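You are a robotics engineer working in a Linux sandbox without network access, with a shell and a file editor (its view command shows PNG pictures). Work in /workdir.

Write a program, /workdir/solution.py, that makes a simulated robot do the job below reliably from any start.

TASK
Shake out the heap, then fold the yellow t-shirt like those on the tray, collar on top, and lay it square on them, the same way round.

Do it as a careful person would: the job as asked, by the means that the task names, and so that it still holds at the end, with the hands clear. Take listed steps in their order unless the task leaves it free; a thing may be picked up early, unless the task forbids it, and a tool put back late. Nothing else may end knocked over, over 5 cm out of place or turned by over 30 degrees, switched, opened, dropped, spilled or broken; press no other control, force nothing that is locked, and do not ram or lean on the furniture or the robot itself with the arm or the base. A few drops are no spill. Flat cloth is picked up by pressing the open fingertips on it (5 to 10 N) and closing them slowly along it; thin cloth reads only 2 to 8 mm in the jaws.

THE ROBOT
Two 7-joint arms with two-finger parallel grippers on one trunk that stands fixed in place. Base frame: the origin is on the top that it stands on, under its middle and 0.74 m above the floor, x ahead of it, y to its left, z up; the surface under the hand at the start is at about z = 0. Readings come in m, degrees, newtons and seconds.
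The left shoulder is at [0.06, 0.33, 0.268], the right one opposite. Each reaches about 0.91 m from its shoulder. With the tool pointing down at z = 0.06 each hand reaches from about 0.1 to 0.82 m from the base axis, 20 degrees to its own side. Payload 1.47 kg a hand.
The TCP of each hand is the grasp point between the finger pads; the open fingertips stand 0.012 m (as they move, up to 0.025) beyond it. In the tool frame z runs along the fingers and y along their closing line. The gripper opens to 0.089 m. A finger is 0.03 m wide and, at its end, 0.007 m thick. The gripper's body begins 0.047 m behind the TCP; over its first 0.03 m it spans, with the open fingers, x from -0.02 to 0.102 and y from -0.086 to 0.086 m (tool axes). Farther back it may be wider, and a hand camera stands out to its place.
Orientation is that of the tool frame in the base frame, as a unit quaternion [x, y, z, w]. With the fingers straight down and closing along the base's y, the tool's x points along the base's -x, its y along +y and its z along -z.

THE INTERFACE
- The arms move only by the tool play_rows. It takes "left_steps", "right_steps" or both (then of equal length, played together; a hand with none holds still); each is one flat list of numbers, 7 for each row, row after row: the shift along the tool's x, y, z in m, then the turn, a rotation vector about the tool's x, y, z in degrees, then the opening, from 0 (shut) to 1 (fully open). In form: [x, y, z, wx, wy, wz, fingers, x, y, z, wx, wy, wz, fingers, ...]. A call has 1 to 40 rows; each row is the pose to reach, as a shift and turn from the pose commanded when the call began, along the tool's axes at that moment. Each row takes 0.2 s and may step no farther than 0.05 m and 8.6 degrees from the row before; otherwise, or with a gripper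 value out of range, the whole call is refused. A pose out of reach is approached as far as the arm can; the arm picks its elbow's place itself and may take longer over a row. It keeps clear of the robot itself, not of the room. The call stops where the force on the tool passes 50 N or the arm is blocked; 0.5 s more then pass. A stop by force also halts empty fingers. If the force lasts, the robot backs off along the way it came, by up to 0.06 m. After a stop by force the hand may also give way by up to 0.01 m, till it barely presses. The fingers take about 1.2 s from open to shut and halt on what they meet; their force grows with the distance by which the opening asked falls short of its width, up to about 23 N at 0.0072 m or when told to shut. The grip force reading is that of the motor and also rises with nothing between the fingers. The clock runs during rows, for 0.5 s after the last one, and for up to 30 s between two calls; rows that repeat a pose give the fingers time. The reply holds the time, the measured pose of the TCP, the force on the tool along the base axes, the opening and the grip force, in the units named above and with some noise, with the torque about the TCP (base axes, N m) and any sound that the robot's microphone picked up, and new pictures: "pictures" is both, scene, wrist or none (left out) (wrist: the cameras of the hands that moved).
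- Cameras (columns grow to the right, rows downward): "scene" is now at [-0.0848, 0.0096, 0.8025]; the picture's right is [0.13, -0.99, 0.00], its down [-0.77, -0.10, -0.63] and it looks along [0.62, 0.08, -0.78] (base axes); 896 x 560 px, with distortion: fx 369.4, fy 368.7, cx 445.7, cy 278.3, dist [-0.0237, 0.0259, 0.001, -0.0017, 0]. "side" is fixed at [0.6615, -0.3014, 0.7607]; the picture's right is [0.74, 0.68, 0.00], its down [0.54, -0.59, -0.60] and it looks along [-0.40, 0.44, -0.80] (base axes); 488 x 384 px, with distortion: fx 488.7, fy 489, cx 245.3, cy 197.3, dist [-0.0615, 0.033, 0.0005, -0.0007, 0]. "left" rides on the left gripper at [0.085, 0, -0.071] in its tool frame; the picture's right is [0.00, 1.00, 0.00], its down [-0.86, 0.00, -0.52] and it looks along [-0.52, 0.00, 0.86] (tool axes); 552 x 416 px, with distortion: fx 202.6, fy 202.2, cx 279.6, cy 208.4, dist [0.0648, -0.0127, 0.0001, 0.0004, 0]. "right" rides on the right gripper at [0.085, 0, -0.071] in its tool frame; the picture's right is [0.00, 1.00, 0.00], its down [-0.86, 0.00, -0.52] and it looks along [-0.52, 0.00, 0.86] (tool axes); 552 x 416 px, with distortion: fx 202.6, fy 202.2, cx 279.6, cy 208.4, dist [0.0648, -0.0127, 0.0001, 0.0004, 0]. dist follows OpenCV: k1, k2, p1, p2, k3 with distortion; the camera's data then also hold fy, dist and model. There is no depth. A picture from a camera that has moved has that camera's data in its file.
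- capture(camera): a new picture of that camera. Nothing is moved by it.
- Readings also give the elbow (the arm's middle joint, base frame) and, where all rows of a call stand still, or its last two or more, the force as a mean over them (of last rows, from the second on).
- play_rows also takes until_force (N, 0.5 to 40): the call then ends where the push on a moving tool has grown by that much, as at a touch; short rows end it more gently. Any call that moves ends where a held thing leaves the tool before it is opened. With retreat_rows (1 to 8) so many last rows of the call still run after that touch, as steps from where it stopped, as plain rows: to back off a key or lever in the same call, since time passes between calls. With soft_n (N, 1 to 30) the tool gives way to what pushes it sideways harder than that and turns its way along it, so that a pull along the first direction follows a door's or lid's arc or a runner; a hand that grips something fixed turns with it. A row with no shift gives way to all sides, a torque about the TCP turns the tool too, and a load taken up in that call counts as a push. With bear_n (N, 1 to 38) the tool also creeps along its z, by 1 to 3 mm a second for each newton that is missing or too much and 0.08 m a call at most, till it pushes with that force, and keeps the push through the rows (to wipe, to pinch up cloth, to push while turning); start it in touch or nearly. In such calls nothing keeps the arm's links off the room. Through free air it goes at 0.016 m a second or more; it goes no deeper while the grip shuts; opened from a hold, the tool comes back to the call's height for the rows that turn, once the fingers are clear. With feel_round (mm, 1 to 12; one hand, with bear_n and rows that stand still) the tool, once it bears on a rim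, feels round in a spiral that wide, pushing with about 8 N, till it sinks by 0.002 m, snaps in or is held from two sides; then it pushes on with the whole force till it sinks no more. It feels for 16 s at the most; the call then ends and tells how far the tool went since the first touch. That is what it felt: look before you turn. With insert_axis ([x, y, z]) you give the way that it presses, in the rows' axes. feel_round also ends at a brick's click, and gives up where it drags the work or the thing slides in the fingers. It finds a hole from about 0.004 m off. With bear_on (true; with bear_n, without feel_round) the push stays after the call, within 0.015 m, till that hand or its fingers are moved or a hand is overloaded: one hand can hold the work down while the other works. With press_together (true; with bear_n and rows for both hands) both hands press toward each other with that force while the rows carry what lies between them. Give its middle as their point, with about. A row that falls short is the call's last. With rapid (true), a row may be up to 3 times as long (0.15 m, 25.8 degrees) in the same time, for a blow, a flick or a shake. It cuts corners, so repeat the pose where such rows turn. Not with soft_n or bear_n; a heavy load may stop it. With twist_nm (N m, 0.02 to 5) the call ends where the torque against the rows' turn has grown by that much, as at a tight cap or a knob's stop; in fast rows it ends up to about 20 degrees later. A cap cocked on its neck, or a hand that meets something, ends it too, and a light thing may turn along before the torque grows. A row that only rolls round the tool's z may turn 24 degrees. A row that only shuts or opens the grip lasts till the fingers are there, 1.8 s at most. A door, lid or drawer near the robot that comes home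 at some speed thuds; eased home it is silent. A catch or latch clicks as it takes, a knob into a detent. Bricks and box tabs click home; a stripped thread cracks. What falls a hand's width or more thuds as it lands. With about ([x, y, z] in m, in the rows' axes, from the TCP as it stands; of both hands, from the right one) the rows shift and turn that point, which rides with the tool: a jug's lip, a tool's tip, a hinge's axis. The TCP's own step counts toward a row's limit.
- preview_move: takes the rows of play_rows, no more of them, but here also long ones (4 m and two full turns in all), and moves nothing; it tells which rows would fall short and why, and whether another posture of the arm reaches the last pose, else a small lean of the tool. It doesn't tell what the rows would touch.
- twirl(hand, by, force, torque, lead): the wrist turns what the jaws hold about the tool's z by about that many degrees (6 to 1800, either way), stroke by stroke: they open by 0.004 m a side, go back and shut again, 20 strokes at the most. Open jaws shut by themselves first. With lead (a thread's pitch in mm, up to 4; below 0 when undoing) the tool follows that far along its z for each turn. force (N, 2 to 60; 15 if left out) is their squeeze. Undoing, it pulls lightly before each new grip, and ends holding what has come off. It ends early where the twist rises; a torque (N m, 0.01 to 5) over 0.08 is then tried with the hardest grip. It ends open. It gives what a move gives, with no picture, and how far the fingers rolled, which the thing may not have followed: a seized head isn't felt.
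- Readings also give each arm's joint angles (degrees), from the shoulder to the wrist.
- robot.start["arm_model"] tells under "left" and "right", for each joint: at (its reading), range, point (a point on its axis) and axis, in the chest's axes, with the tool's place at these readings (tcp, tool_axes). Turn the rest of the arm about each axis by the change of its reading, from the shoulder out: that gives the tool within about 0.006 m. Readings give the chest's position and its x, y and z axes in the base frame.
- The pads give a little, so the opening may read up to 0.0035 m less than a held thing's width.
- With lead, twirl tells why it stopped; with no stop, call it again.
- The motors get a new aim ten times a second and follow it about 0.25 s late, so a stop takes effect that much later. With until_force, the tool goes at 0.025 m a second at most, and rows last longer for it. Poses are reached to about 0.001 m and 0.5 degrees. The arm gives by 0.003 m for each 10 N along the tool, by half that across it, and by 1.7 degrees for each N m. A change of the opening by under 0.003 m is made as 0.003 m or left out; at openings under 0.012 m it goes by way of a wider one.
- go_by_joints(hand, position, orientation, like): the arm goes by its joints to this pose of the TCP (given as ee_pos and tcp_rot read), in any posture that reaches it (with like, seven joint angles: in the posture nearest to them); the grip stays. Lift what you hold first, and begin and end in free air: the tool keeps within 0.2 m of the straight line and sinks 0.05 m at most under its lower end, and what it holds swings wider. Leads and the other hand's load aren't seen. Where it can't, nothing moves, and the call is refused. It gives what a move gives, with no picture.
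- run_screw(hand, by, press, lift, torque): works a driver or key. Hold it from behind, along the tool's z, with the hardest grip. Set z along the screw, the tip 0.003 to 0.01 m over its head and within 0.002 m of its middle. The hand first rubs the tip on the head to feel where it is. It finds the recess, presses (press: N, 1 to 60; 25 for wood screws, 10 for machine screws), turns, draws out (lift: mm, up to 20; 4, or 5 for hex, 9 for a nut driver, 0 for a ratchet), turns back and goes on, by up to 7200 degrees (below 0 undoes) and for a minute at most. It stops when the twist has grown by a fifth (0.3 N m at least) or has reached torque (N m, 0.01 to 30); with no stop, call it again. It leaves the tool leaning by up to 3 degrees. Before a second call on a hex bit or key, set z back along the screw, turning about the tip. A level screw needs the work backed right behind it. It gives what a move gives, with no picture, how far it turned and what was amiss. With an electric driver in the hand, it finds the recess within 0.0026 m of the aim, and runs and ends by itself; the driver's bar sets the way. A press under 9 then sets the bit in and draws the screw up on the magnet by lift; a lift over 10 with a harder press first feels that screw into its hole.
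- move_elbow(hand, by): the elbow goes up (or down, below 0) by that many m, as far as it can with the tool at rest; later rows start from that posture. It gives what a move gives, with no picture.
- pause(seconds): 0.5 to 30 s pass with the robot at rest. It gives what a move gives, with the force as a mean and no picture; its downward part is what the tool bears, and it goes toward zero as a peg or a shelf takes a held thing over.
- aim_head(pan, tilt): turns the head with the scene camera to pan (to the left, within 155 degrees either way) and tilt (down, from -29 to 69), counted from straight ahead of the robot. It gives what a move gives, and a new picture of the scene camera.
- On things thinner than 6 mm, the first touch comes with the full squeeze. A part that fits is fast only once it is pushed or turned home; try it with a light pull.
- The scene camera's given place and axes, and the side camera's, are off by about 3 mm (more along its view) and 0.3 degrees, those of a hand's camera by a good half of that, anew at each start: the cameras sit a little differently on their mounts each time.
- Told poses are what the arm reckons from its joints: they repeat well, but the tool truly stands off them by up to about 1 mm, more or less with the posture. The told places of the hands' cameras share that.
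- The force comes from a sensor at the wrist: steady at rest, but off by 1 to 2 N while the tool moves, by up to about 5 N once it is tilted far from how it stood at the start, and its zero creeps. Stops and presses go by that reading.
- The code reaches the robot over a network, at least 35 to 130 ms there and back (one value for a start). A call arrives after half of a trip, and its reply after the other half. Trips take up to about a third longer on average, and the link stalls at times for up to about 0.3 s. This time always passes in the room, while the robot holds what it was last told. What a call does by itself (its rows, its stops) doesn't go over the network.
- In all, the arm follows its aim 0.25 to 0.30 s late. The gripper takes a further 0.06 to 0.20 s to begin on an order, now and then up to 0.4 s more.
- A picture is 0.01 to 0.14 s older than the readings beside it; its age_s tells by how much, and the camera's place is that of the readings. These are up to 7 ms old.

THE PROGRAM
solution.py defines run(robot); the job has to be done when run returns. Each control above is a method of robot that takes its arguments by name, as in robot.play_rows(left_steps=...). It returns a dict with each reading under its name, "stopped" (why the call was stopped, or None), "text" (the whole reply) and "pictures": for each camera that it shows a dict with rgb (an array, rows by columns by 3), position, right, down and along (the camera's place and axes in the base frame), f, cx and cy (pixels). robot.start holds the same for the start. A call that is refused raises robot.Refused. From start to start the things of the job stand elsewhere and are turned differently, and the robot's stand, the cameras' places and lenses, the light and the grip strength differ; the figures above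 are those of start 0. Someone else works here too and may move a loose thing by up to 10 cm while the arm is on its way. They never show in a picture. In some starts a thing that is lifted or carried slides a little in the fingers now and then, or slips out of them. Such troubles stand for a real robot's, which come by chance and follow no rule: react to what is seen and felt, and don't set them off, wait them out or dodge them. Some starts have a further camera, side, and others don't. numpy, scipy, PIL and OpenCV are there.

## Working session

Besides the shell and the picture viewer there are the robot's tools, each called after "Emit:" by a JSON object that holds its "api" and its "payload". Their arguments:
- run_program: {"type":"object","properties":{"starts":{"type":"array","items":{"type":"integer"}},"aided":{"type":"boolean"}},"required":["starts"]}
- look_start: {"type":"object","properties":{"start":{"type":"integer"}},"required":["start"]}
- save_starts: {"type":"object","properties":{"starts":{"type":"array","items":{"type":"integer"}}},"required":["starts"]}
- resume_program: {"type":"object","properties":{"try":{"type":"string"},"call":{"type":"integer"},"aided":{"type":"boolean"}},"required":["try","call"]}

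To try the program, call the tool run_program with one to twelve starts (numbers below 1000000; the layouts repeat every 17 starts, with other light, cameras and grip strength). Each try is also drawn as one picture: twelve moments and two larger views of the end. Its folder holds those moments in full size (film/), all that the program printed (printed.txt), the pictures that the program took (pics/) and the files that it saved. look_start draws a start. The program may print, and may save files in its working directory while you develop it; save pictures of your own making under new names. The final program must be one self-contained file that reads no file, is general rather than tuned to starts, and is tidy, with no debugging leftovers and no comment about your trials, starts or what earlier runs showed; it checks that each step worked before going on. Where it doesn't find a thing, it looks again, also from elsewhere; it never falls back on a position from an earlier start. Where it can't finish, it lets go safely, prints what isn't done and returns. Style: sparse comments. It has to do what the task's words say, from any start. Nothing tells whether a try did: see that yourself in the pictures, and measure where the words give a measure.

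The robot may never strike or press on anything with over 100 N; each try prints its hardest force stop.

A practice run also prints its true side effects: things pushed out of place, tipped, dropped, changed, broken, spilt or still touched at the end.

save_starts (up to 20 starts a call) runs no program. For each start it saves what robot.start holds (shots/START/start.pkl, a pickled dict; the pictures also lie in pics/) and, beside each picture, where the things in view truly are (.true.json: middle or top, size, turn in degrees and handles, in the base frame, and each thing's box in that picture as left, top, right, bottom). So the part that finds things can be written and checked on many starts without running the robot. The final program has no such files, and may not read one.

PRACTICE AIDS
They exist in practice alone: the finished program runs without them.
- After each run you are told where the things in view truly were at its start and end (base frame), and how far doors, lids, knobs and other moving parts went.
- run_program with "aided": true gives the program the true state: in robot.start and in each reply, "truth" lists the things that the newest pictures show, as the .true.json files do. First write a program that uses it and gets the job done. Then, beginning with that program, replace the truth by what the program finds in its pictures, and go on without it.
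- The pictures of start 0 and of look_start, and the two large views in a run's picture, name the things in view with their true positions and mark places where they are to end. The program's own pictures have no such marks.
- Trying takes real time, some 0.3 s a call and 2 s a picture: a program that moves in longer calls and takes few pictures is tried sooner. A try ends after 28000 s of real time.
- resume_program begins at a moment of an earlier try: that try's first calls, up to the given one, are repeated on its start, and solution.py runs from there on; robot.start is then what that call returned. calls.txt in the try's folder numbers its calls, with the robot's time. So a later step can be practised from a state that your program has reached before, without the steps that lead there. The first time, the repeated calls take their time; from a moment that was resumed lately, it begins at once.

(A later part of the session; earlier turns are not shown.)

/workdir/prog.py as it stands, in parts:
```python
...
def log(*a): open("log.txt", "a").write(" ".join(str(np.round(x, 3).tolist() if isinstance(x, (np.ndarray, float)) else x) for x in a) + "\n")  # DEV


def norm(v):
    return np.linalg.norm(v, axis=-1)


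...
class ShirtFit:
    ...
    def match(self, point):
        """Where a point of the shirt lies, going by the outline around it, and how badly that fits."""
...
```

```bash
cd /workdir && cat > hauls.py <<'EOF'
import glob,re,sys,numpy as np
pat=re.compile(r'^    ([lr]) (\S+) (\[.*?\]) (\[.*?\]) F (\[.*?\]) w (\S+) (\[.*?\]) ?(.*)')
for run in sys.argv[1:]:
  for d in sorted(glob.glob(f'runs/{run}_*')):
    L=open(d+'/log.txt').read().split('\n')
    for i,l in enumerate(L):
        if not l.startswith('haul'): continue
        pry=float(l.split()[-1]); end=l.split()[2]; R=[]
        for k in L[i+1:i+90]:
            if k.startswith('haul'): break
            m=pat.match(k)
            if m: R.append((float(m[2]),np.array(eval(m[3])),eval(m[4]),eval(m[5]),float(m[6]),eval(m[7]),m[8]))
        g=[n for n,r in enumerate(R) if 0.002<r[4]<0.012 and r[1][2]<0.012]
        if not g: print(d[5:],'no grip'); continue
        a=R[g[0]]; n=g[0]+1
        while n+1<len(R) and R[n+1][4]<0.012 and R[n+1][1][2]<0.02: n+=1
        b=R[n]; lost='LOST' if b[4]<0.001 else 'stop' if b[6] else '    '
        print(d[5:].replace('_start',':'),lost,end,f'pry {pry:.2f} T {b[0]-a[0]-0.7:4.1f} d {np.linalg.norm(b[1]-a[1]):.2f} turn {(b[2][0]-a[2][0]+180)%360-180:4d} z {a[1][2]*1000:.0f}>{b[1][2]*1000:.0f} F {a[3]} {b[3]} j4 {a[5][3]}>{b[5][3]}')
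EOF
python3 hauls.py 030 035 | cut -c1-150
```

```text
030:204      1 pry 0.84 T  4.3 d 0.13 turn -106 z 7>8 F [-4.1, -3.1, 3.7] [4.1, -2.9, 3.8] j4 97>117
030:204      1 pry 1.09 T  4.3 d 0.13 turn  105 z 7>8 F [-3.4, 4.3, 4.4] [1.9, -1.9, 3.0] j4 116>96
030:204      1 pry 0.03 T  3.7 d 0.36 turn   74 z 7>8 F [-6.0, -3.2, 6.9] [4.7, -3.5, 3.5] j4 96>144
030:204      1 pry 0.01 T  3.5 d 0.35 turn  -71 z 7>8 F [3.4, -5.8, 3.1] [-1.1, 3.6, 6.6] j4 144>98
030:205      1 pry 0.52 T  4.9 d 0.23 turn  -76 z 8>8 F [0.6, 0.3, 2.5] [2.3, -4.1, 2.3] j4 148>136
030:205      1 pry 0.59 T  5.2 d 0.23 turn   76 z 8>8 F [-1.0, 0.3, 3.2] [4.9, -3.0, 2.1] j4 135>147
030:207      -1 pry 0.18 T  4.1 d 0.26 turn    9 z 8>8 F [-0.7, 1.2, 3.5] [4.7, 4.8, 6.8] j4 166>108
030:207      1 pry 1.30 T  3.7 d 0.20 turn  -74 z 8>9 F [-3.3, -2.3, 3.2] [-0.4, -0.1, 4.1] j4 81>79
030:207 LOST 1 pry 0.74 T  2.1 d 0.06 turn   44 z 8>12 F [0.5, -0.1, 3.9] [0.3, 0.1, -0.2] j4 77>92
030:207      1 pry 0.39 T  2.1 d 0.10 turn   32 z 8>8 F [0.5, 0.3, 3.2] [2.5, 5.3, 5.4] j4 90>118
030:210      1 pry 0.54 T  3.9 d 0.25 turn   12 z 7>8 F [2.5, 1.7, 2.4] [-0.1, 4.6, 6.7] j4 125>87
030:210      1 pry 0.03 T  4.7 d 0.46 turn   58 z 7>8 F [-0.3, 1.3, 3.0] [1.5, -3.6, 5.0] j4 88>144
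030:210      1 pry 0.06 T  3.2 d 0.22 turn  -69 z 7>8 F [0.5, -2.6, 3.3] [1.1, 4.5, 5.1] j4 144>125
030:212      1 pry 0.63 T  4.8 d 0.23 turn  -87 z 8>8 F [-4.6, -0.2, 3.5] [2.1, -5.1, 1.6] j4 156>151
030:212      -1 pry 0.01 T  1.4 d 0.18 turn  -14 z 8>8 F [-0.7, -4.1, 3.1] [-2.1, -5.9, 4.7] j4 158>126
030:212      -1 pry 0.01 T  2.3 d 0.20 turn   25 z 8>8 F [-1.9, -3.7, 3.2] [-0.7, 7.7, 6.2] j4 126>164
030:212      1 pry 0.57 T  4.3 d 0.28 turn   76 z 8>8 F [-0.1, -0.7, 2.8] [3.2, -2.3, 2.1] j4 136>158
030:212      1 pry 0.63 T  4.8 d 0.23 turn  -87 z 8>8 F [-7.7, -1.4, 5.3] [-0.9, -6.1, 1.8] j4 156>151
030:212      -1 pry 0.01 T  1.5 d 0.17 turn  -14 z 8>8 F [-2.5, -6.2, 5.3] [-4.0, -8.9, 7.5] j4 157>126
030:212      -1 pry 0.01 T  2.3 d 0.20 turn   25 z 8>7 F [-3.8, -5.4, 5.4] [-2.0, 4.0, 7.2] j4 126>164
030:212      1 pry 0.58 T  4.7 d 0.28 turn   76 z 7>8 F [-2.3, -0.4, 4.4] [4.5, -2.9, 5.3] j4 135>158
030:220      -1 pry 0.01 T  6.4 d 0.60 turn   78 z 7>8 F [1.8, 0.1, 2.5] [-5.8, -9.5, 14.2] j4 136>159
030:220      -1 pry 0.01 T  6.8 d 0.60 turn  -78 z 7>8 F [-0.4, 2.3, 3.7] [6.9, -2.4, 8.1] j4 159>135
030:220      -1 pry 0.00 T  7.8 d 0.60 turn  123 z 8>8 F [2.3, 0.6, 5.5] [1.7, -6.0, 6.6] j4 137>159
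030:220      -1 pry 0.03 T  7.7 d 0.60 turn -123 z 8>8 F [-1.7, 2.4, 3.8] [9.0, -1.3, 12.1] j4 160>135
035:307      1 pry 0.51 T 10.3 d 0.22 turn  -77 z 7>8 F [-6.2, 0.0, 5.7] [2.6, -4.7, 1.1] j4 148>139
035:307      1 pry 0.59 T 10.7 d 0.23 turn   78 z 7>8 F [-0.9, 3.1, 2.6] [3.9, 0.2, 1.0] j4 138>147
035:308      1 pry 0.39 T  5.0 d 0.26 turn  -17 z 7>8 F [-4.7, -1.6, 4.2] [-4.1, 2.2, 3.8] j4 122>48
035:308 LOST -1 pry 0.46 T  1.9 d 0.02 turn   18 z 7>13 F [2.6, 0.6, 1.8] [0.1, 1.5, 1.9] j4 146>139
035:308      1 pry 0.02 T  9.3 d 0.46 turn   84 z 7>8 F [2.3, 1.5, 1.9] [2.1, -2.9, 6.0] j4 54>120
035:308 LOST 1 pry 0.11 T  5.0 d 0.18 turn  -54 z 7>13 F [1.0, -3.2, 3.0] [0.3, -0.3, -0.3] j4 121>120
035:308      1 pry 0.04 T  3.0 d 0.09 turn  -24 z 7>8 F [-0.6, -2.4, 3.0] [2.6, 4.2, 4.1] j4 119>123
035:309      -1 pry 0.20 T  7.3 d 0.26 turn    9 z 8>8 F [0.1, 1.6, 4.0] [3.2, 2.7, 6.4] j4 166>108
035:309 LOST 1 pry 1.14 T  7.3 d 0.26 turn  -49 z 8>12 F [-5.5, -0.4, 7.6] [-0.7, 0.3, 1.6] j4 88>50
035:309 LOST 1 pry 2.29 T  2.1 d 0.01 turn  -17 z 8>12 F [3.1, 0.4, 2.8] [0.3, 0.1, 1.4] j4 55>47
035:309 LOST 1 pry 2.30 T  1.7 d 0.01 turn  -20 z 8>12 F [2.3, 0.7, 4.4] [-0.7, 0.5, 1.6] j4 52>49
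035:309 LOST 1 pry 2.28 T  1.8 d 0.01 turn  -20 z 8>13 F [2.4, 0.5, 1.6] [0.1, 0.3, 1.1] j4 54>49
035:309 LOST 1 pry 2.09 T  1.9 d 0.01 turn  -19 z 8>13 F [1.7, 0.0, 4.5] [-1.0, 0.0, 0.8] j4 52>46
035_start309 no grip
035:309 LOST 1 pry 2.25 T  2.0 d 0.01 turn  -19 z 8>13 F [2.3, 0.7, 0.4] [-0.4, 0.3, 1.2] j4 49>52
035:309      -1 pry 0.01 T  3.6 d 0.16 turn  -31 z 8>8 F [1.0, 0.3, 1.2] [-0.7, -3.5, 3.4] j4 70>118
035:309 LOST 1 pry 0.70 T  1.8 d 0.01 turn   19 z 8>13 F [2.4, -1.4, 1.1] [-0.1, -0.4, 1.5] j4 65>63
035_start309 no grip
035:309 LOST 1 pry 0.70 T  2.1 d 0.01 turn   20 z 8>13 F [2.8, -0.8, 1.0] [-0.6, -0.1, 1.4] j4 67>68
035:309 LOST 1 pry 0.67 T  2.0 d 0.02 turn   23 z 8>13 F [2.3, -0.8, 2.5] [-0.4, -0.3, 1.7] j4 70>74
035:309 LOST 1 pry 0.42 T  2.0 d 0.02 turn   21 z 8>13 F [2.5, -0.5, 2.0] [-0.8, 0.1, 1.9] j4 74>76
035:309 LOST 1 pry 0.65 T  2.0 d 0.02 turn   22 z 8>13 F [2.2, 0.5, 2.4] [-0.2, 0.4, 1.9] j4 78>83
035:309 LOST 1 pry 0.64 T  2.3 d 0.03 turn   24 z 8>13 F [2.2, -0.2, 2.6] [0.3, 0.6, 2.3] j4 81>89
035:309 LOST 1 pry 0.59 T  2.2 d 0.03 turn   24 z 8>13 F [2.1, 0.6, 0.6] [-0.4, -0.2, 1.9] j4 88>97
035:309      1 pry 0.50 T  4.2 d 0.12 turn   27 z 8>9 F [-1.0, 0.4, 5.1] [-0.8, 5.7, 9.3] j4 94>118
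035:310      1 pry 0.58 T 11.3 d 0.29 turn  -78 z 7>8 F [-6.0, 0.3, 5.1] [-0.1, -5.0, 3.5] j4 168>143
035:310      1 pry 0.54 T 11.5 d 0.29 turn   78 z 7>8 F [0.0, -1.0, 1.6] [3.2, -1.5, 3.8] j4 142>168
035:311      1 pry 0.00 T 13.1 d 0.64 turn   99 z 8>8 F [-4.6, 2.4, 5.1] [0.0, -5.7, 8.1] j4 132>115
035:311      1 pry 0.01 T 13.0 d 0.64 turn  -98 z 8>8 F [-1.3, -2.9, 3.5] [3.6, 3.3, 7.1] j4 116>134
035:314      1 pry 0.68 T 10.9 d 0.34 turn  -86 z 8>8 F [-6.7, 0.6, 6.0] [-0.9, -4.0, 4.7] j4 157>156
035:314      1 pry 0.57 T 11.7 d 0.35 turn   87 z 8>8 F [-2.5, -3.1, 3.6] [2.8, -4.6, 4.2] j4 157>157
035:315 LOST 1 pry 1.27 T  4.8 d 0.01 turn  -57 z 7>12 F [-3.4, -1.3, 3.2] [1.0, -0.2, 1.6] j4 85>88
035:315 LOST 1 pry 0.69 T  4.1 d 0.08 turn  -46 z 7>9 F [-3.9, 1.5, 3.1] [-0.6, 0.0, 3.4] j4 84>115
035:315      -1 pry 0.02 T  1.5 d 0.08 turn   -4 z 7>7 F [-0.4, -0.8, 2.3] [-0.4, -4.7, 5.4] j4 135>119
035:315 LOST 1 pry 1.45 T  4.9 d 0.14 turn   53 z 7>11 F [-0.4, 3.1, 0.9] [0.4, 0.3, 2.3] j4 118>79
035:315 LOST 1 pry 2.00 T  4.5 d 0.01 turn   43 z 7>12 F [-2.4, 1.7, 3.7] [0.9, -0.3, 1.4] j4 81>81
035:315      1 pry 1.86 T  1.5 d 0.01 turn   19 z 7>7 F [-5.5, 0.9, 4.5] [1.7, -0.4, 0.9] j4 77>86
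035:317 LOST 1 pry 1.50 T  4.4 d 0.07 turn  -52 z 7>11 F [-2.2, 0.2, 3.3] [-0.3, 0.7, 2.1] j4 100>64
035:317 LOST 1 pry 1.44 T  2.4 d 0.02 turn  -26 z 8>12 F [-3.6, -1.4, 2.3] [-0.3, -0.3, 1.5] j4 64>68
035:317 LOST 1 pry 1.01 T  2.0 d 0.02 turn  -17 z 8>12 F [-4.3, 0.5, 3.2] [0.0, 1.1, 1.8] j4 63>75
035:317 LOST 1 pry 0.99 T  3.2 d 0.06 turn  -33 z 7>12 F [-3.9, 0.9, 2.7] [-0.8, 0.9, 2.2] j4 69>96
035:317      -1 pry 0.00 T  1.8 d 0.06 turn  -13 z 7>7 F [-4.0, 2.2, 6.4] [-0.1, -5.7, 7.8] j4 166>153
035:317 LOST 1 pry 1.51 T  4.0 d 0.08 turn   46 z 7>11 F [2.2, 0.1, 2.1] [0.0, 0.0, 2.6] j4 98>62
035:317 LOST 1 pry 1.21 T  3.6 d 0.03 turn   38 z 7>12 F [0.6, -0.3, 1.4] [-0.5, -0.7, 2.1] j4 65>74
035:317 LOST 1 pry 0.97 T  2.8 d 0.03 turn   31 z 7>12 F [1.6, 0.7, 2.5] [-0.5, -0.9, 2.2] j4 70>87
035:317      -1 pry 0.05 T  3.4 d 0.17 turn   27 z 8>8 F [3.6, 2.9, 2.0] [-3.1, 9.1, 10.5] j4 160>122
035:318 LOST 1 pry 1.39 T  4.7 d 0.08 turn  -51 z 7>12 F [1.3, 1.0, 1.8] [-0.2, 0.5, 2.4] j4 95>49
035:318 LOST 1 pry 0.93 T  3.2 d 0.03 turn  -36 z 8>13 F [1.9, 0.3, 4.2] [-0.1, 0.1, 1.4] j4 52>63
035:318      1 pry 0.70 T  5.2 d 0.10 turn  -57 z 8>8 F [-0.4, -0.5, 2.7] [2.1, -7.6, 6.7] j4 57>107
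035:318 LOST 1 pry 1.40 T  5.6 d 0.10 turn   63 z 7>12 F [0.3, 0.3, 2.3] [-0.7, -0.5, 2.0] j4 106>49
035:318 LOST 1 pry 1.10 T  2.6 d 0.03 turn   30 z 7>12 F [-2.6, 1.1, 5.5] [-0.1, 0.4, 1.5] j4 53>54
035:318 LOST 1 pry 0.95 T  4.0 d 0.04 turn   46 z 7>13 F [-4.6, 0.6, 3.6] [0.1, -1.1, 2.7] j4 52>82
035:318      -1 pry 0.03 T  3.4 d 0.12 turn   16 z 7>8 F [0.3, 1.7, 1.9] [1.0, 7.7, 4.0] j4 158>138
035:319 LOST -1 pry 0.18 T  2.8 d 0.08 turn  -29 z 8>12 F [1.8, 2.4, 1.8] [-0.7, 2.1, 4.1] j4 143>155
035:319      -1 pry 0.12 T  3.3 d 0.19 turn   29 z 7>8 F [2.3, 1.9, 1.6] [-2.6, 5.5, 6.6] j4 155>108
035:319      1 pry 1.28 T  7.3 d 0.20 turn  -73 z 7>8 F [-4.5, -1.4, 3.3] [0.1, -0.3, 2.9] j4 86>82
035:319      1 pry 1.13 T  7.3 d 0.20 turn   72 z 7>8 F [-3.3, 0.4, 5.2] [2.5, 5.3, 6.7] j4 81>87
035:319 LOST -1 pry 0.17 T  7.4 d 0.12 turn   14 z 7>11 F [1.4, 2.6, 0.7] [-0.2, 0.2, 2.8] j4 109>133
035:319      -1 pry 0.00 T  1.5 d 0.07 turn  -18 z 7>8 F [0.5, 2.3, 2.0] [3.9, 0.3, 2.6] j4 129>144
035:320 LOST 1 pry 1.36 T  5.3 d 0.13 turn  -60 z 7>12 F [-2.8, -1.5, 4.0] [-1.3, 0.7, 2.4] j4 124>76
035:320 LOST 1 pry 1.86 T  2.6 d 0.03 turn  -27 z 8>12 F [-5.6, -0.3, 2.7] [0.0, -0.1, 0.8] j4 79>70
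035:320 LOST 1 pry 1.75 T  2.2 d 0.02 turn  -20 z 7>12 F [-0.9, -1.5, 2.2] [0.2, 0.4, 0.6] j4 70>69
035:320 LOST 1 pry 1.67 T  2.2 d 0.01 turn  -23 z 7>12 F [-4.5, -0.4, 3.0] [-0.5, 0.1, 0.6] j4 67>74
035:320      -1 pry 0.00 T  3.3 d 0.14 turn  -30 z 8>8 F [2.5, 0.5, 1.4] [0.1, -0.5, 2.0] j4 74>112
035:320 LOST 1 pry 1.16 T  2.5 d 0.03 turn   28 z 7>12 F [-3.5, 1.2, 2.5] [-0.3, -0.7, 1.1] j4 89>76
035:320 LOST 1 pry 0.97 T  2.1 d 0.02 turn   25 z 7>12 F [-2.7, 1.3, 2.0] [-0.1, -0.4, 1.0] j4 78>74
035:320 LOST 1 pry 0.85 T  1.9 d 0.01 turn   19 z 7>12 F [-1.8, 1.4, 2.5] [-0.5, -0.5, 0.7] j4 74>72
035:320 LOST 1 pry 0.77 T  2.2 d 0.02 turn   25 z 7>12 F [-2.4, 0.7, 2.5] [-0.3, -0.8, 0.7] j4 72>78
035:320 LOST 1 pry 0.73 T  1.8 d 0.01 turn   20 z 7>12 F [-5.1, 0.8, 2.7] [-0.9, -0.8, 0.8] j4 75>80
035:320 LOST 1 pry 0.66 T  1.9 d 0.02 turn   22 z 7>12 F [-4.6, -0.2, 3.5] [-0.5, -0.9, 1.5] j4 77>85
035:320 LOST 1 pry 0.64 T  1.4 d 0.01 turn   14 z 8>12 F [-5.2, 0.1, 2.4] [-0.5, -0.3, 0.4] j4 81>85
035:320 LOST 1 pry 0.63 T  2.1 d 0.01 turn   19 z 7>12 F [-6.4, -0.1, 4.4] [-1.0, -1.1, 1.1] j4 82>89
035:320 LOST 1 pry 0.61 T  1.8 d 0.02 turn   20 z 7>12 F [-7.2, -0.8, 5.1] [-0.3, -0.6, 1.1] j4 85>92
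035:320 LOST 1 pry 0.57 T  2.2 d 0.03 turn   26 z 7>13 F [-7.3, -1.3, 5.3] [-0.6, -1.1, 1.1] j4 88>101
035:320 LOST 1 pry 0.52 T  2.0 d 0.02 turn   21 z 8>12 F [-6.8, -1.8, 4.2] [-1.0, -1.0, 1.3] j4 95>107
035:320      -1 pry 0.05 T  4.5 d 0.22 turn   31 z 7>7 F [1.5, 0.6, 0.3] [-0.9, 4.1, 2.6] j4 172>125
```

```bash
cd /workdir && sed -n 1,60p view.py; python3 view.py 035 322
```

```text
"""view.py RUN starts... : one row per start of the looks, with the grips"""
import sys,glob,re,ast,cv2,numpy as np,os
from geo import *
from prog import folded,along_outline,SHIRT
def events(d):
    pics=sorted(f for f in glob.glob(d+'/pics/*.png') if not os.path.basename(f).startswith('000'))
    calls=[l for l in open(d+'/calls.txt') if 'capture' in l or 'aim_head' in l]
    calls=calls[len(calls)-len(pics):]
    num={f:l.split()[0] for f,l in zip(pics,calls)}
    pics=[f for f,l in zip(pics,calls) if 'capture' in l]
    ev=[];k=0
    for l in open(d+'/log.txt'):
        if l.startswith('  picture'):
            if k<len(pics): ev.append({'f':pics[k],'l':[l],'n':num[pics[k]]})
            k+=1
        elif ev: ev[-1]['l'].append(l)
    return ev
def tile(e,S=300,half=0.36):
    L=e['l']; g=lambda k:[l for l in L if l.startswith(k)]
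    c=ast.literal_eval(re.search(r'\[.*?\]',g('cloth')[-1]).group()); res=2*half/S
    o=ortho(loadpic(e['f']),c[0]-half,c[0]+half,c[1]-half,c[1]+half,res,0.005)[:S,:S,::-1].copy()
    px=lambda p:np.c_[(c[1]+half-np.atleast_2d(p)[:,1])/res,(c[0]+half-np.atleast_2d(p)[:,0])/res].round().astype(np.int32)
    t='a'+g('cloth')[-1].split('area ')[1][:4]
    for l in g('fit'):
        m=re.match(r'fit (\[.*?\]) ([\d.]+)',l)
        if m:
            t+=' e'+m.group(2)[:4]
            if float(m.group(2))<1: cv2.polylines(o,[px(folded(along_outline(SHIRT,200),np.array(eval(m.group(1)))))],1,(255,120,0),1)
    for l in g('carry')[:1]:
        m=re.match(r'carry (\(.*?\)) from (\[\[.*?\]\]) to (\[.*?\]) travel (\S+)',l); p=np.array(eval(m.group(2))); pl=eval(m.group(3)); t+=' L'+m.group(4)[1:]
        for h,q in zip(eval(m.group(1)),p): cv2.circle(o,px(q)[0],4,(255,0,0) if h=='left' else (0,0,255),-1)
        a=np.array(pl[:2]); cv2.arrowedLine(o,px(a-0.08*np.array([np.cos(np.radians(pl[2])),np.sin(np.radians(pl[2]))]))[0],px(a)[0],(0,130,0),1,tipLength=0.3)
    cv2.putText(o,e['n']+' '+t,(2,14),0,0.48,(0,0,0),3,cv2.LINE_AA); cv2.putText(o,e['n']+' '+t,(2,14),0,0.48,(255,255,255),1,cv2.LINE_AA)
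    return o
if __name__=='__main__':
    rows=[]; N=int(os.environ.get('N',9)); A=int(os.environ.get('A',0)); S=min(300,1800//N)
    for n in sys.argv[2:]:
        ev=events(f'runs/{sys.argv[1]}_start{n}'); T=[]
        for i,e in enumerate(ev):
            if any(l.startswith('cloth') for l in e['l']):
                o=tile(e,S); rest=[l for x in ev[i:] for l in x['l']]; nxt=[j for j,l in enumerate(rest) if l.startswith('cloth')]+[len(rest)]*2
                sb=[l for l in rest[:nxt[1]] if l.startswith('setback')]
                cv2.putText(o,str(n)+' '+(sb[0][8:45].strip() if sb else ''),(2,S-5),0,0.42,(0,0,255),1,cv2.LINE_AA); T.append(o)
        T=T[A:] if A>=0 else T[-N:]
        while T:
            r=T[:N]; T=T[N:] if os.environ.get('W') else []
            rows.append(np.hstack(r+[np.zeros((S,S,3),np.uint8)]*(N-len(r))))
    cv2.imwrite('pics/t.png',np.vstack(rows))
```

View /workdir/pics/t.png

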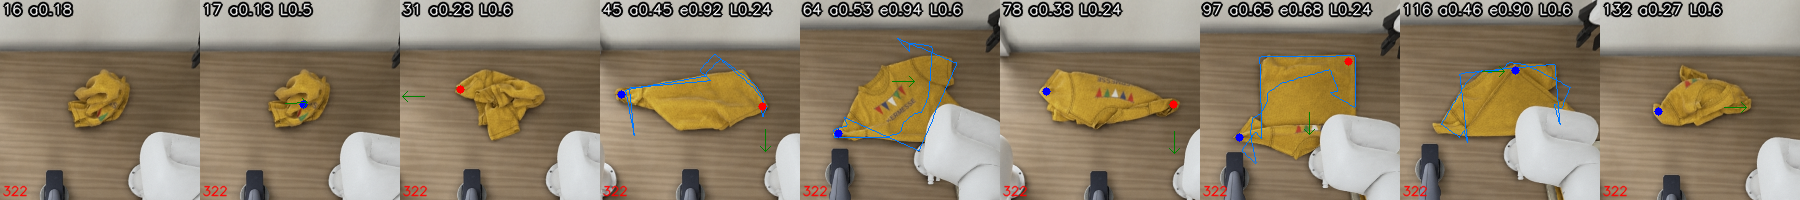

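```bash
cd /workdir && N=8 W=1 python3 view.py 035 322 314 307; grep "^carry" runs/035_start322/log.txt | cut -c1-150 | head -12
```

```text
carry ('left',) from [[0.337, -0.174]] to [0.341, -0.189, -89.75] travel -0.5 cost 0.237 1.32
carry ('right',) from [[0.387, 0.043]] to [0.359, 0.251, 90.25] travel -0.6 cost 0.461 3.383
carry ('left', 'right') from [[0.369, 0.248], [0.326, -0.26]] to [0.161, -0.27, -179.75] travel -0.24 cost 8.354 15.205
carry ('left',) from [[0.152, 0.005]] to [0.341, -0.269, -89.75] travel -0.6 cost 0.504 1.373
carry ('left', 'right') from [[0.386, 0.19], [0.338, -0.268]] to [0.161, -0.27, -179.75] travel -0.24 cost 9.067 15.83
carry ('left', 'right') from [[0.153, -0.015], [0.427, -0.409]] to [0.161, -0.27, -179.75] travel -0.24 cost 9.661 14.192
carry ('left',) from [[0.364, -0.306]] to [0.361, -0.269, -89.75] travel -0.6 cost 0.522 5.768
carry ('left',) from [[0.326, 0.047]] to [0.341, -0.269, -89.75] travel -0.6 cost 0.435 0.757
carry ('left', 'right') from [[0.356, 0.177], [0.334, -0.284]] to [0.161, -0.27, -179.75] travel -0.24 cost 10.4 14.597
carry ('right',) from [[0.408, -0.146]] to [0.359, 0.251, 90.25] travel -0.6 cost 0.596 3.72
carry ('right', 'left') from [[0.357, -0.216], [0.355, 0.25]] to [0.161, -0.27, -179.75] travel -0.24 cost 10.961 12.327
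carry ('left',) from [[0.299, 0.047]] to [0.341, -0.269, -89.75] travel -0.6 cost 0.434 0.225
```

View /workdir/pics/t.png

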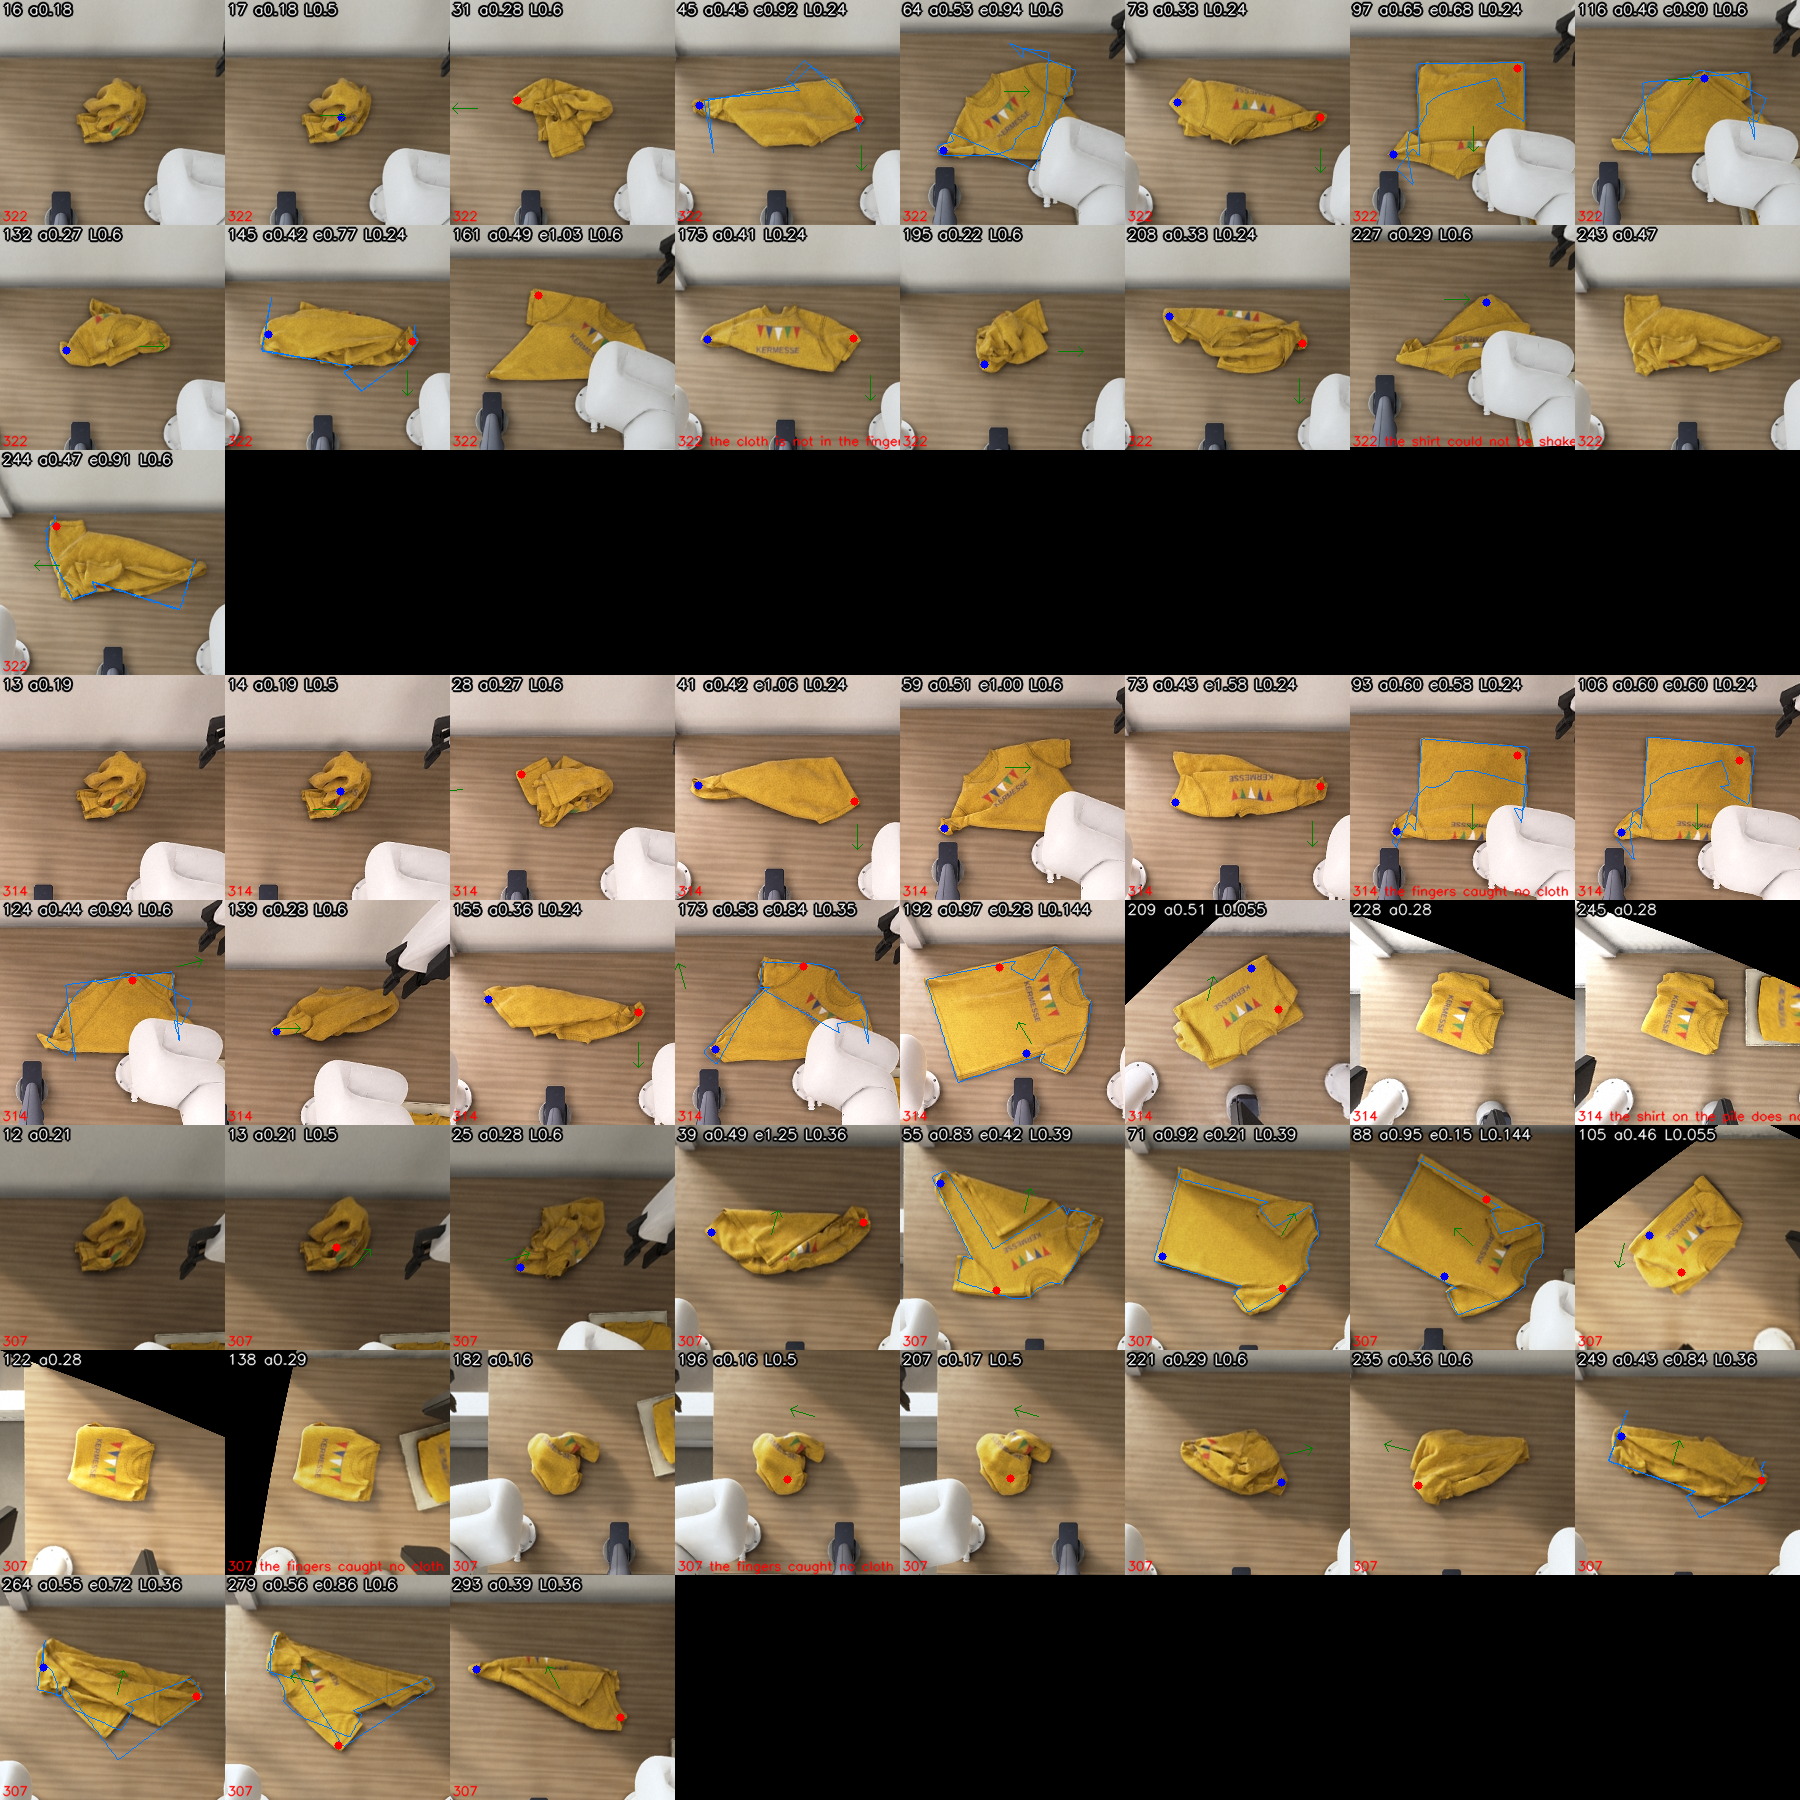

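```bash
cd /workdir && for s in 307 319; do grep -v "picture\|travel [0-9]" runs/035_start$s/log.txt | grep -B12 -A14 "^stacked" | cut -c1-170 | sed -n 1,28p; echo; done; python3 arch.py 035 307 308 309 310 311 314 315 317 318 319 320
```

```text
    l 384.3 [0.46, -0.111, 0.066] [-75, 0, 0] F [-1.8, -0.8, 3.3] w 0.0032 [39, 33, 10, 96, -6, 52, -24] 
    r 384.3 [0.498, -0.256, 0.064] [-75, -6, 23] F [0.2, 0.9, -1.0] w 0.0027 [28, 15, -30, 126, 38, 55, 47] 
    l 386.7 [0.458, -0.111, 0.064] [-75, 0, 0] F [0.0, -0.1, 0.6] w 0.0313 [40, 33, 10, 96, -7, 52, -23] 
    r 386.7 [0.498, -0.256, 0.064] [-75, -6, 23] F [0.5, 0.6, -1.6] w 0.0308 [28, 15, -30, 126, 38, 55, 47] 
    l 388.4 [0.458, -0.111, 0.134] [-75, 0, 0] F [-0.1, -0.4, 0.1] w 0.0313 [39, 28, 11, 92, -6, 61, -24] 
    r 388.4 [0.497, -0.255, 0.134] [-75, -6, 23] F [0.5, 0.7, -1.5] w 0.0308 [29, 6, -32, 124, 30, 62, 56] 
    r 390.1 [0.498, -0.255, 0.134] [-75, -6, 23] F [0.4, 0.6, -1.5] w 0.0308 [0, 5, -2, 124, 27, 61, 58] 
    l 395.3 [0.269, 0.367, 0.28] [10, 0, 0] F [-0.2, -0.3, 0.1] w 0.0313 [3, -55, -8, 145, -6, 90, 8] 
    r 395.3 [0.267, -0.367, 0.279] [-10, 0, 0] F [-0.3, 0.7, -0.3] w 0.0308 [7, -56, -10, 146, -8, 90, 12] 
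    r 396.4 [0.267, -0.367, 0.28] [-10, 0, 0] F [-0.4, 0.5, -0.1] w 0.0308 [-11, -55, 0, 146, 0, 89, 0] 
    r 399.9 [0.342, -0.245, 0.39] [20, 12, 0] F [-0.4, 0.4, -0.2] w 0.0883 [3, -44, 10, 126, 5, 86, -10] 
    r 401.0 [0.342, -0.245, 0.39] [20, 12, 0] F [-0.3, 0.4, 0.1] w 0.0883 [20, -43, 0, 126, -4, 86, 0] 
stacked reach [0.033, -0.003] along 0.007 across 0.01 turn 0.318 flags 0.9687501 [0.8790000081062317, 0.1679999977350235, 0.8240000009536743, 0.44999998807907104]
carry ('right', 'left') from [[0.513, -0.264], [0.478, -0.116]] to [0.479, -0.184, 375.117] travel -0.055 cost 1.134 21.007
    l 409.3 [0.479, -0.115, 0.128] [-76, 0, 0] F [-0.4, -0.4, 0.3] w 0.0373 [38, 32, 12, 87, -7, 62, -25] 
    r 409.3 [0.512, -0.264, 0.129] [-77, -6, 23] F [0.5, 0.7, -1.6] w 0.0373 [-2, 8, -1, 121, 27, 61, 58] 
    l 410.5 [0.478, -0.116, 0.06] [-77, 0, 0] F [0.3, -0.8, 1.7] w 0.0373 [39, 36, 9, 91, -7, 53, -26] 
    r 410.5 [0.512, -0.258, 0.059] [-77, -3, 12] F [-0.1, 0.5, -0.8] w 0.0373 [4, 12, 1, 128, 17, 43, 68] 
    l 412.9 [0.478, -0.116, 0.052] [-77, 0, 0] F [-0.1, -0.1, 0.3] w 0.0000 [39, 37, 9, 91, -7, 52, -26] 
    r 412.9 [0.512, -0.257, 0.056] [-77, -2, 12] F [-1.2, 0.2, 6.5] w 0.0032 [4, 12, 1, 129, 18, 42, 68] 
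    l 415.2 [0.479, -0.116, 0.052] [-77, 0, 0] F [1.1, 0.6, 1.6] w 0.0367 [39, 37, 9, 91, -7, 52, -26] 
    r 415.2 [0.512, -0.257, 0.057] [-77, -3, 12] F [0.6, 0.6, 0.0] w 0.0373 [4, 12, 1, 128, 18, 42, 68] 
    l 416.5 [0.477, -0.116, 0.129] [-77, 0, 0] F [-0.4, -0.3, 0.4] w 0.0367 [39, 31, 10, 87, -6, 62, -26] 
    r 416.5 [0.511, -0.263, 0.125] [-77, -5, 23] F [0.4, 0.7, -1.6] w 0.0373 [-2, 8, 0, 122, 26, 60, 59] 
setback the fingers caught no cloth
    l 417.7 [0.477, -0.115, 0.129] [-77, 0, 0] F [0.1, -0.2, -0.1] w 0.0529 [39, 31, 10, 87, -6, 62, -26] 
    r 417.7 [0.511, -0.263, 0.125] [-76, -6, 23] F [0.5, 0.6, -1.6] w 0.0532 [-2, 8, 0, 122, 26, 60, 58] 

    l 359.6 [0.41, -0.19, 0.435] [-26, 1, -24] F [2.1, -1.6, -0.2] w 0.0061 [37, 18, 19, 65, 7, 78, 28] 
    r 359.6 [0.552, -0.263, 0.435] [-26, 5, 11] F [-2.0, 1.3, 0.1] w 0.0061 [15, 3, -14, 77, 11, 95, 29] 
    l 365.1 [0.432, -0.145, 0.065] [-26, 11, -6] F [1.4, -1.8, 1.2] w 0.0057 [45, 28, 9, 108, -17, 35, 40] 
    r 365.1 [0.576, -0.212, 0.065] [-26, -11, 5] F [-2.3, 0.3, 0.8] w 0.0061 [20, 29, -12, 101, 14, 61, 27] 
    l 366.3 [0.431, -0.145, 0.064] [-25, 11, -6] F [-0.1, 0.2, 0.6] w 0.0309 [45, 28, 9, 108, -17, 35, 40] 
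    r 366.3 [0.576, -0.212, 0.065] [-26, -11, 5] F [-0.2, 0.0, 0.3] w 0.0313 [20, 29, -12, 101, 14, 61, 27] 
    l 367.5 [0.433, -0.143, 0.135] [-26, 11, -5] F [0.0, -0.2, 0.2] w 0.0309 [44, 22, 11, 104, -13, 45, 36] 
    r 367.5 [0.575, -0.213, 0.134] [-26, -11, 5] F [-0.1, 0.1, 0.2] w 0.0313 [20, 24, -12, 97, 12, 70, 29] 
    l 372.3 [0.249, 0.24, 0.281] [-25, 0, 0] F [0.0, 0.3, -0.3] w 0.0309 [29, -55, -2, 146, -2, 89, 3] 
    r 372.3 [0.266, -0.366, 0.279] [-10, 0, 0] F [-0.2, 0.4, 0.8] w 0.0313 [14, -58, -14, 146, -12, 91, 16] 
    r 373.6 [0.266, -0.365, 0.279] [-10, 0, 0] F [-0.2, 0.4, 0.7] w 0.0313 [-10, -55, 0, 146, 0, 89, 1] 
    r 379.0 [0.483, -0.266, 0.39] [60, 12, 0] F [0.0, 0.8, 1.1] w 0.0888 [11, -19, -1, 109, -2, 78, -50] 
stacked reach [-0.003, -0.0] along 0.001 across 0.022 turn -1.19 flags 1.0531198 [0.7860000133514404, 0.699999988079071, 0.921999990940094, 0.2800000011920929]
carry ('right', 'left') from [[0.586, -0.205], [0.446, -0.127]] to [0.504, -0.178, 424.055] travel -0.055 cost 1.277 18.339
    l 385.6 [0.447, -0.126, 0.129] [-29, 11, -6] F [-0.3, 0.1, 0.1] w 0.0376 [42, 21, 10, 106, -12, 43, 30] 
    r 385.6 [0.588, -0.204, 0.13] [-29, -10, 6] F [-0.2, -0.4, 0.0] w 0.0376 [11, 26, -1, 94, 9, 70, 35] 
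    l 386.8 [0.447, -0.127, 0.059] [-29, 0, 0] F [0.4, 0.7, 1.7] w 0.0376 [42, 34, 10, 95, -7, 51, 25] 
    r 386.8 [0.582, -0.202, 0.06] [-29, -10, 6] F [-0.1, -0.2, 3.1] w 0.0376 [11, 30, -1, 100, 9, 60, 34] 
    l 389.4 [0.447, -0.128, 0.049] [-29, 0, 0] F [-0.3, 0.3, 0.9] w 0.0000 [42, 35, 10, 95, -7, 50, 25] 
    r 389.4 [0.582, -0.204, 0.06] [-29, -10, 6] F [-1.7, -2.7, 7.3] w 0.0067 [11, 30, -1, 100, 9, 60, 34] 
    l 392.4 [0.446, -0.127, 0.05] [-29, 0, 0] F [0.8, 1.0, 0.7] w 0.0367 [42, 35, 10, 95, -7, 50, 25] 
    r 392.4 [0.581, -0.205, 0.062] [-29, -10, 6] F [-0.6, 0.0, 0.7] w 0.0372 [11, 30, -1, 100, 9, 60, 34] 
    l 393.5 [0.446, -0.127, 0.128] [-29, 11, -6] F [-0.5, 0.0, 0.3] w 0.0367 [44, 21, 8, 107, -12, 42, 30] 
    r 393.5 [0.586, -0.202, 0.124] [-29, -10, 6] F [-0.2, -0.1, 0.3] w 0.0372 [11, 26, -1, 95, 9, 69, 35] 
setback the fingers caught no cloth
    l 394.9 [0.446, -0.127, 0.128] [-29, 11, -6] F [-0.4, -0.1, 0.0] w 0.0527 [44, 21, 8, 107, -12, 42, 30] 
    r 394.9 [0.586, -0.201, 0.124] [-29, -11, 6] F [-0.3, -0.2, 0.2] w 0.0531 [11, 26, -1, 95, 9, 69, 35] 
```

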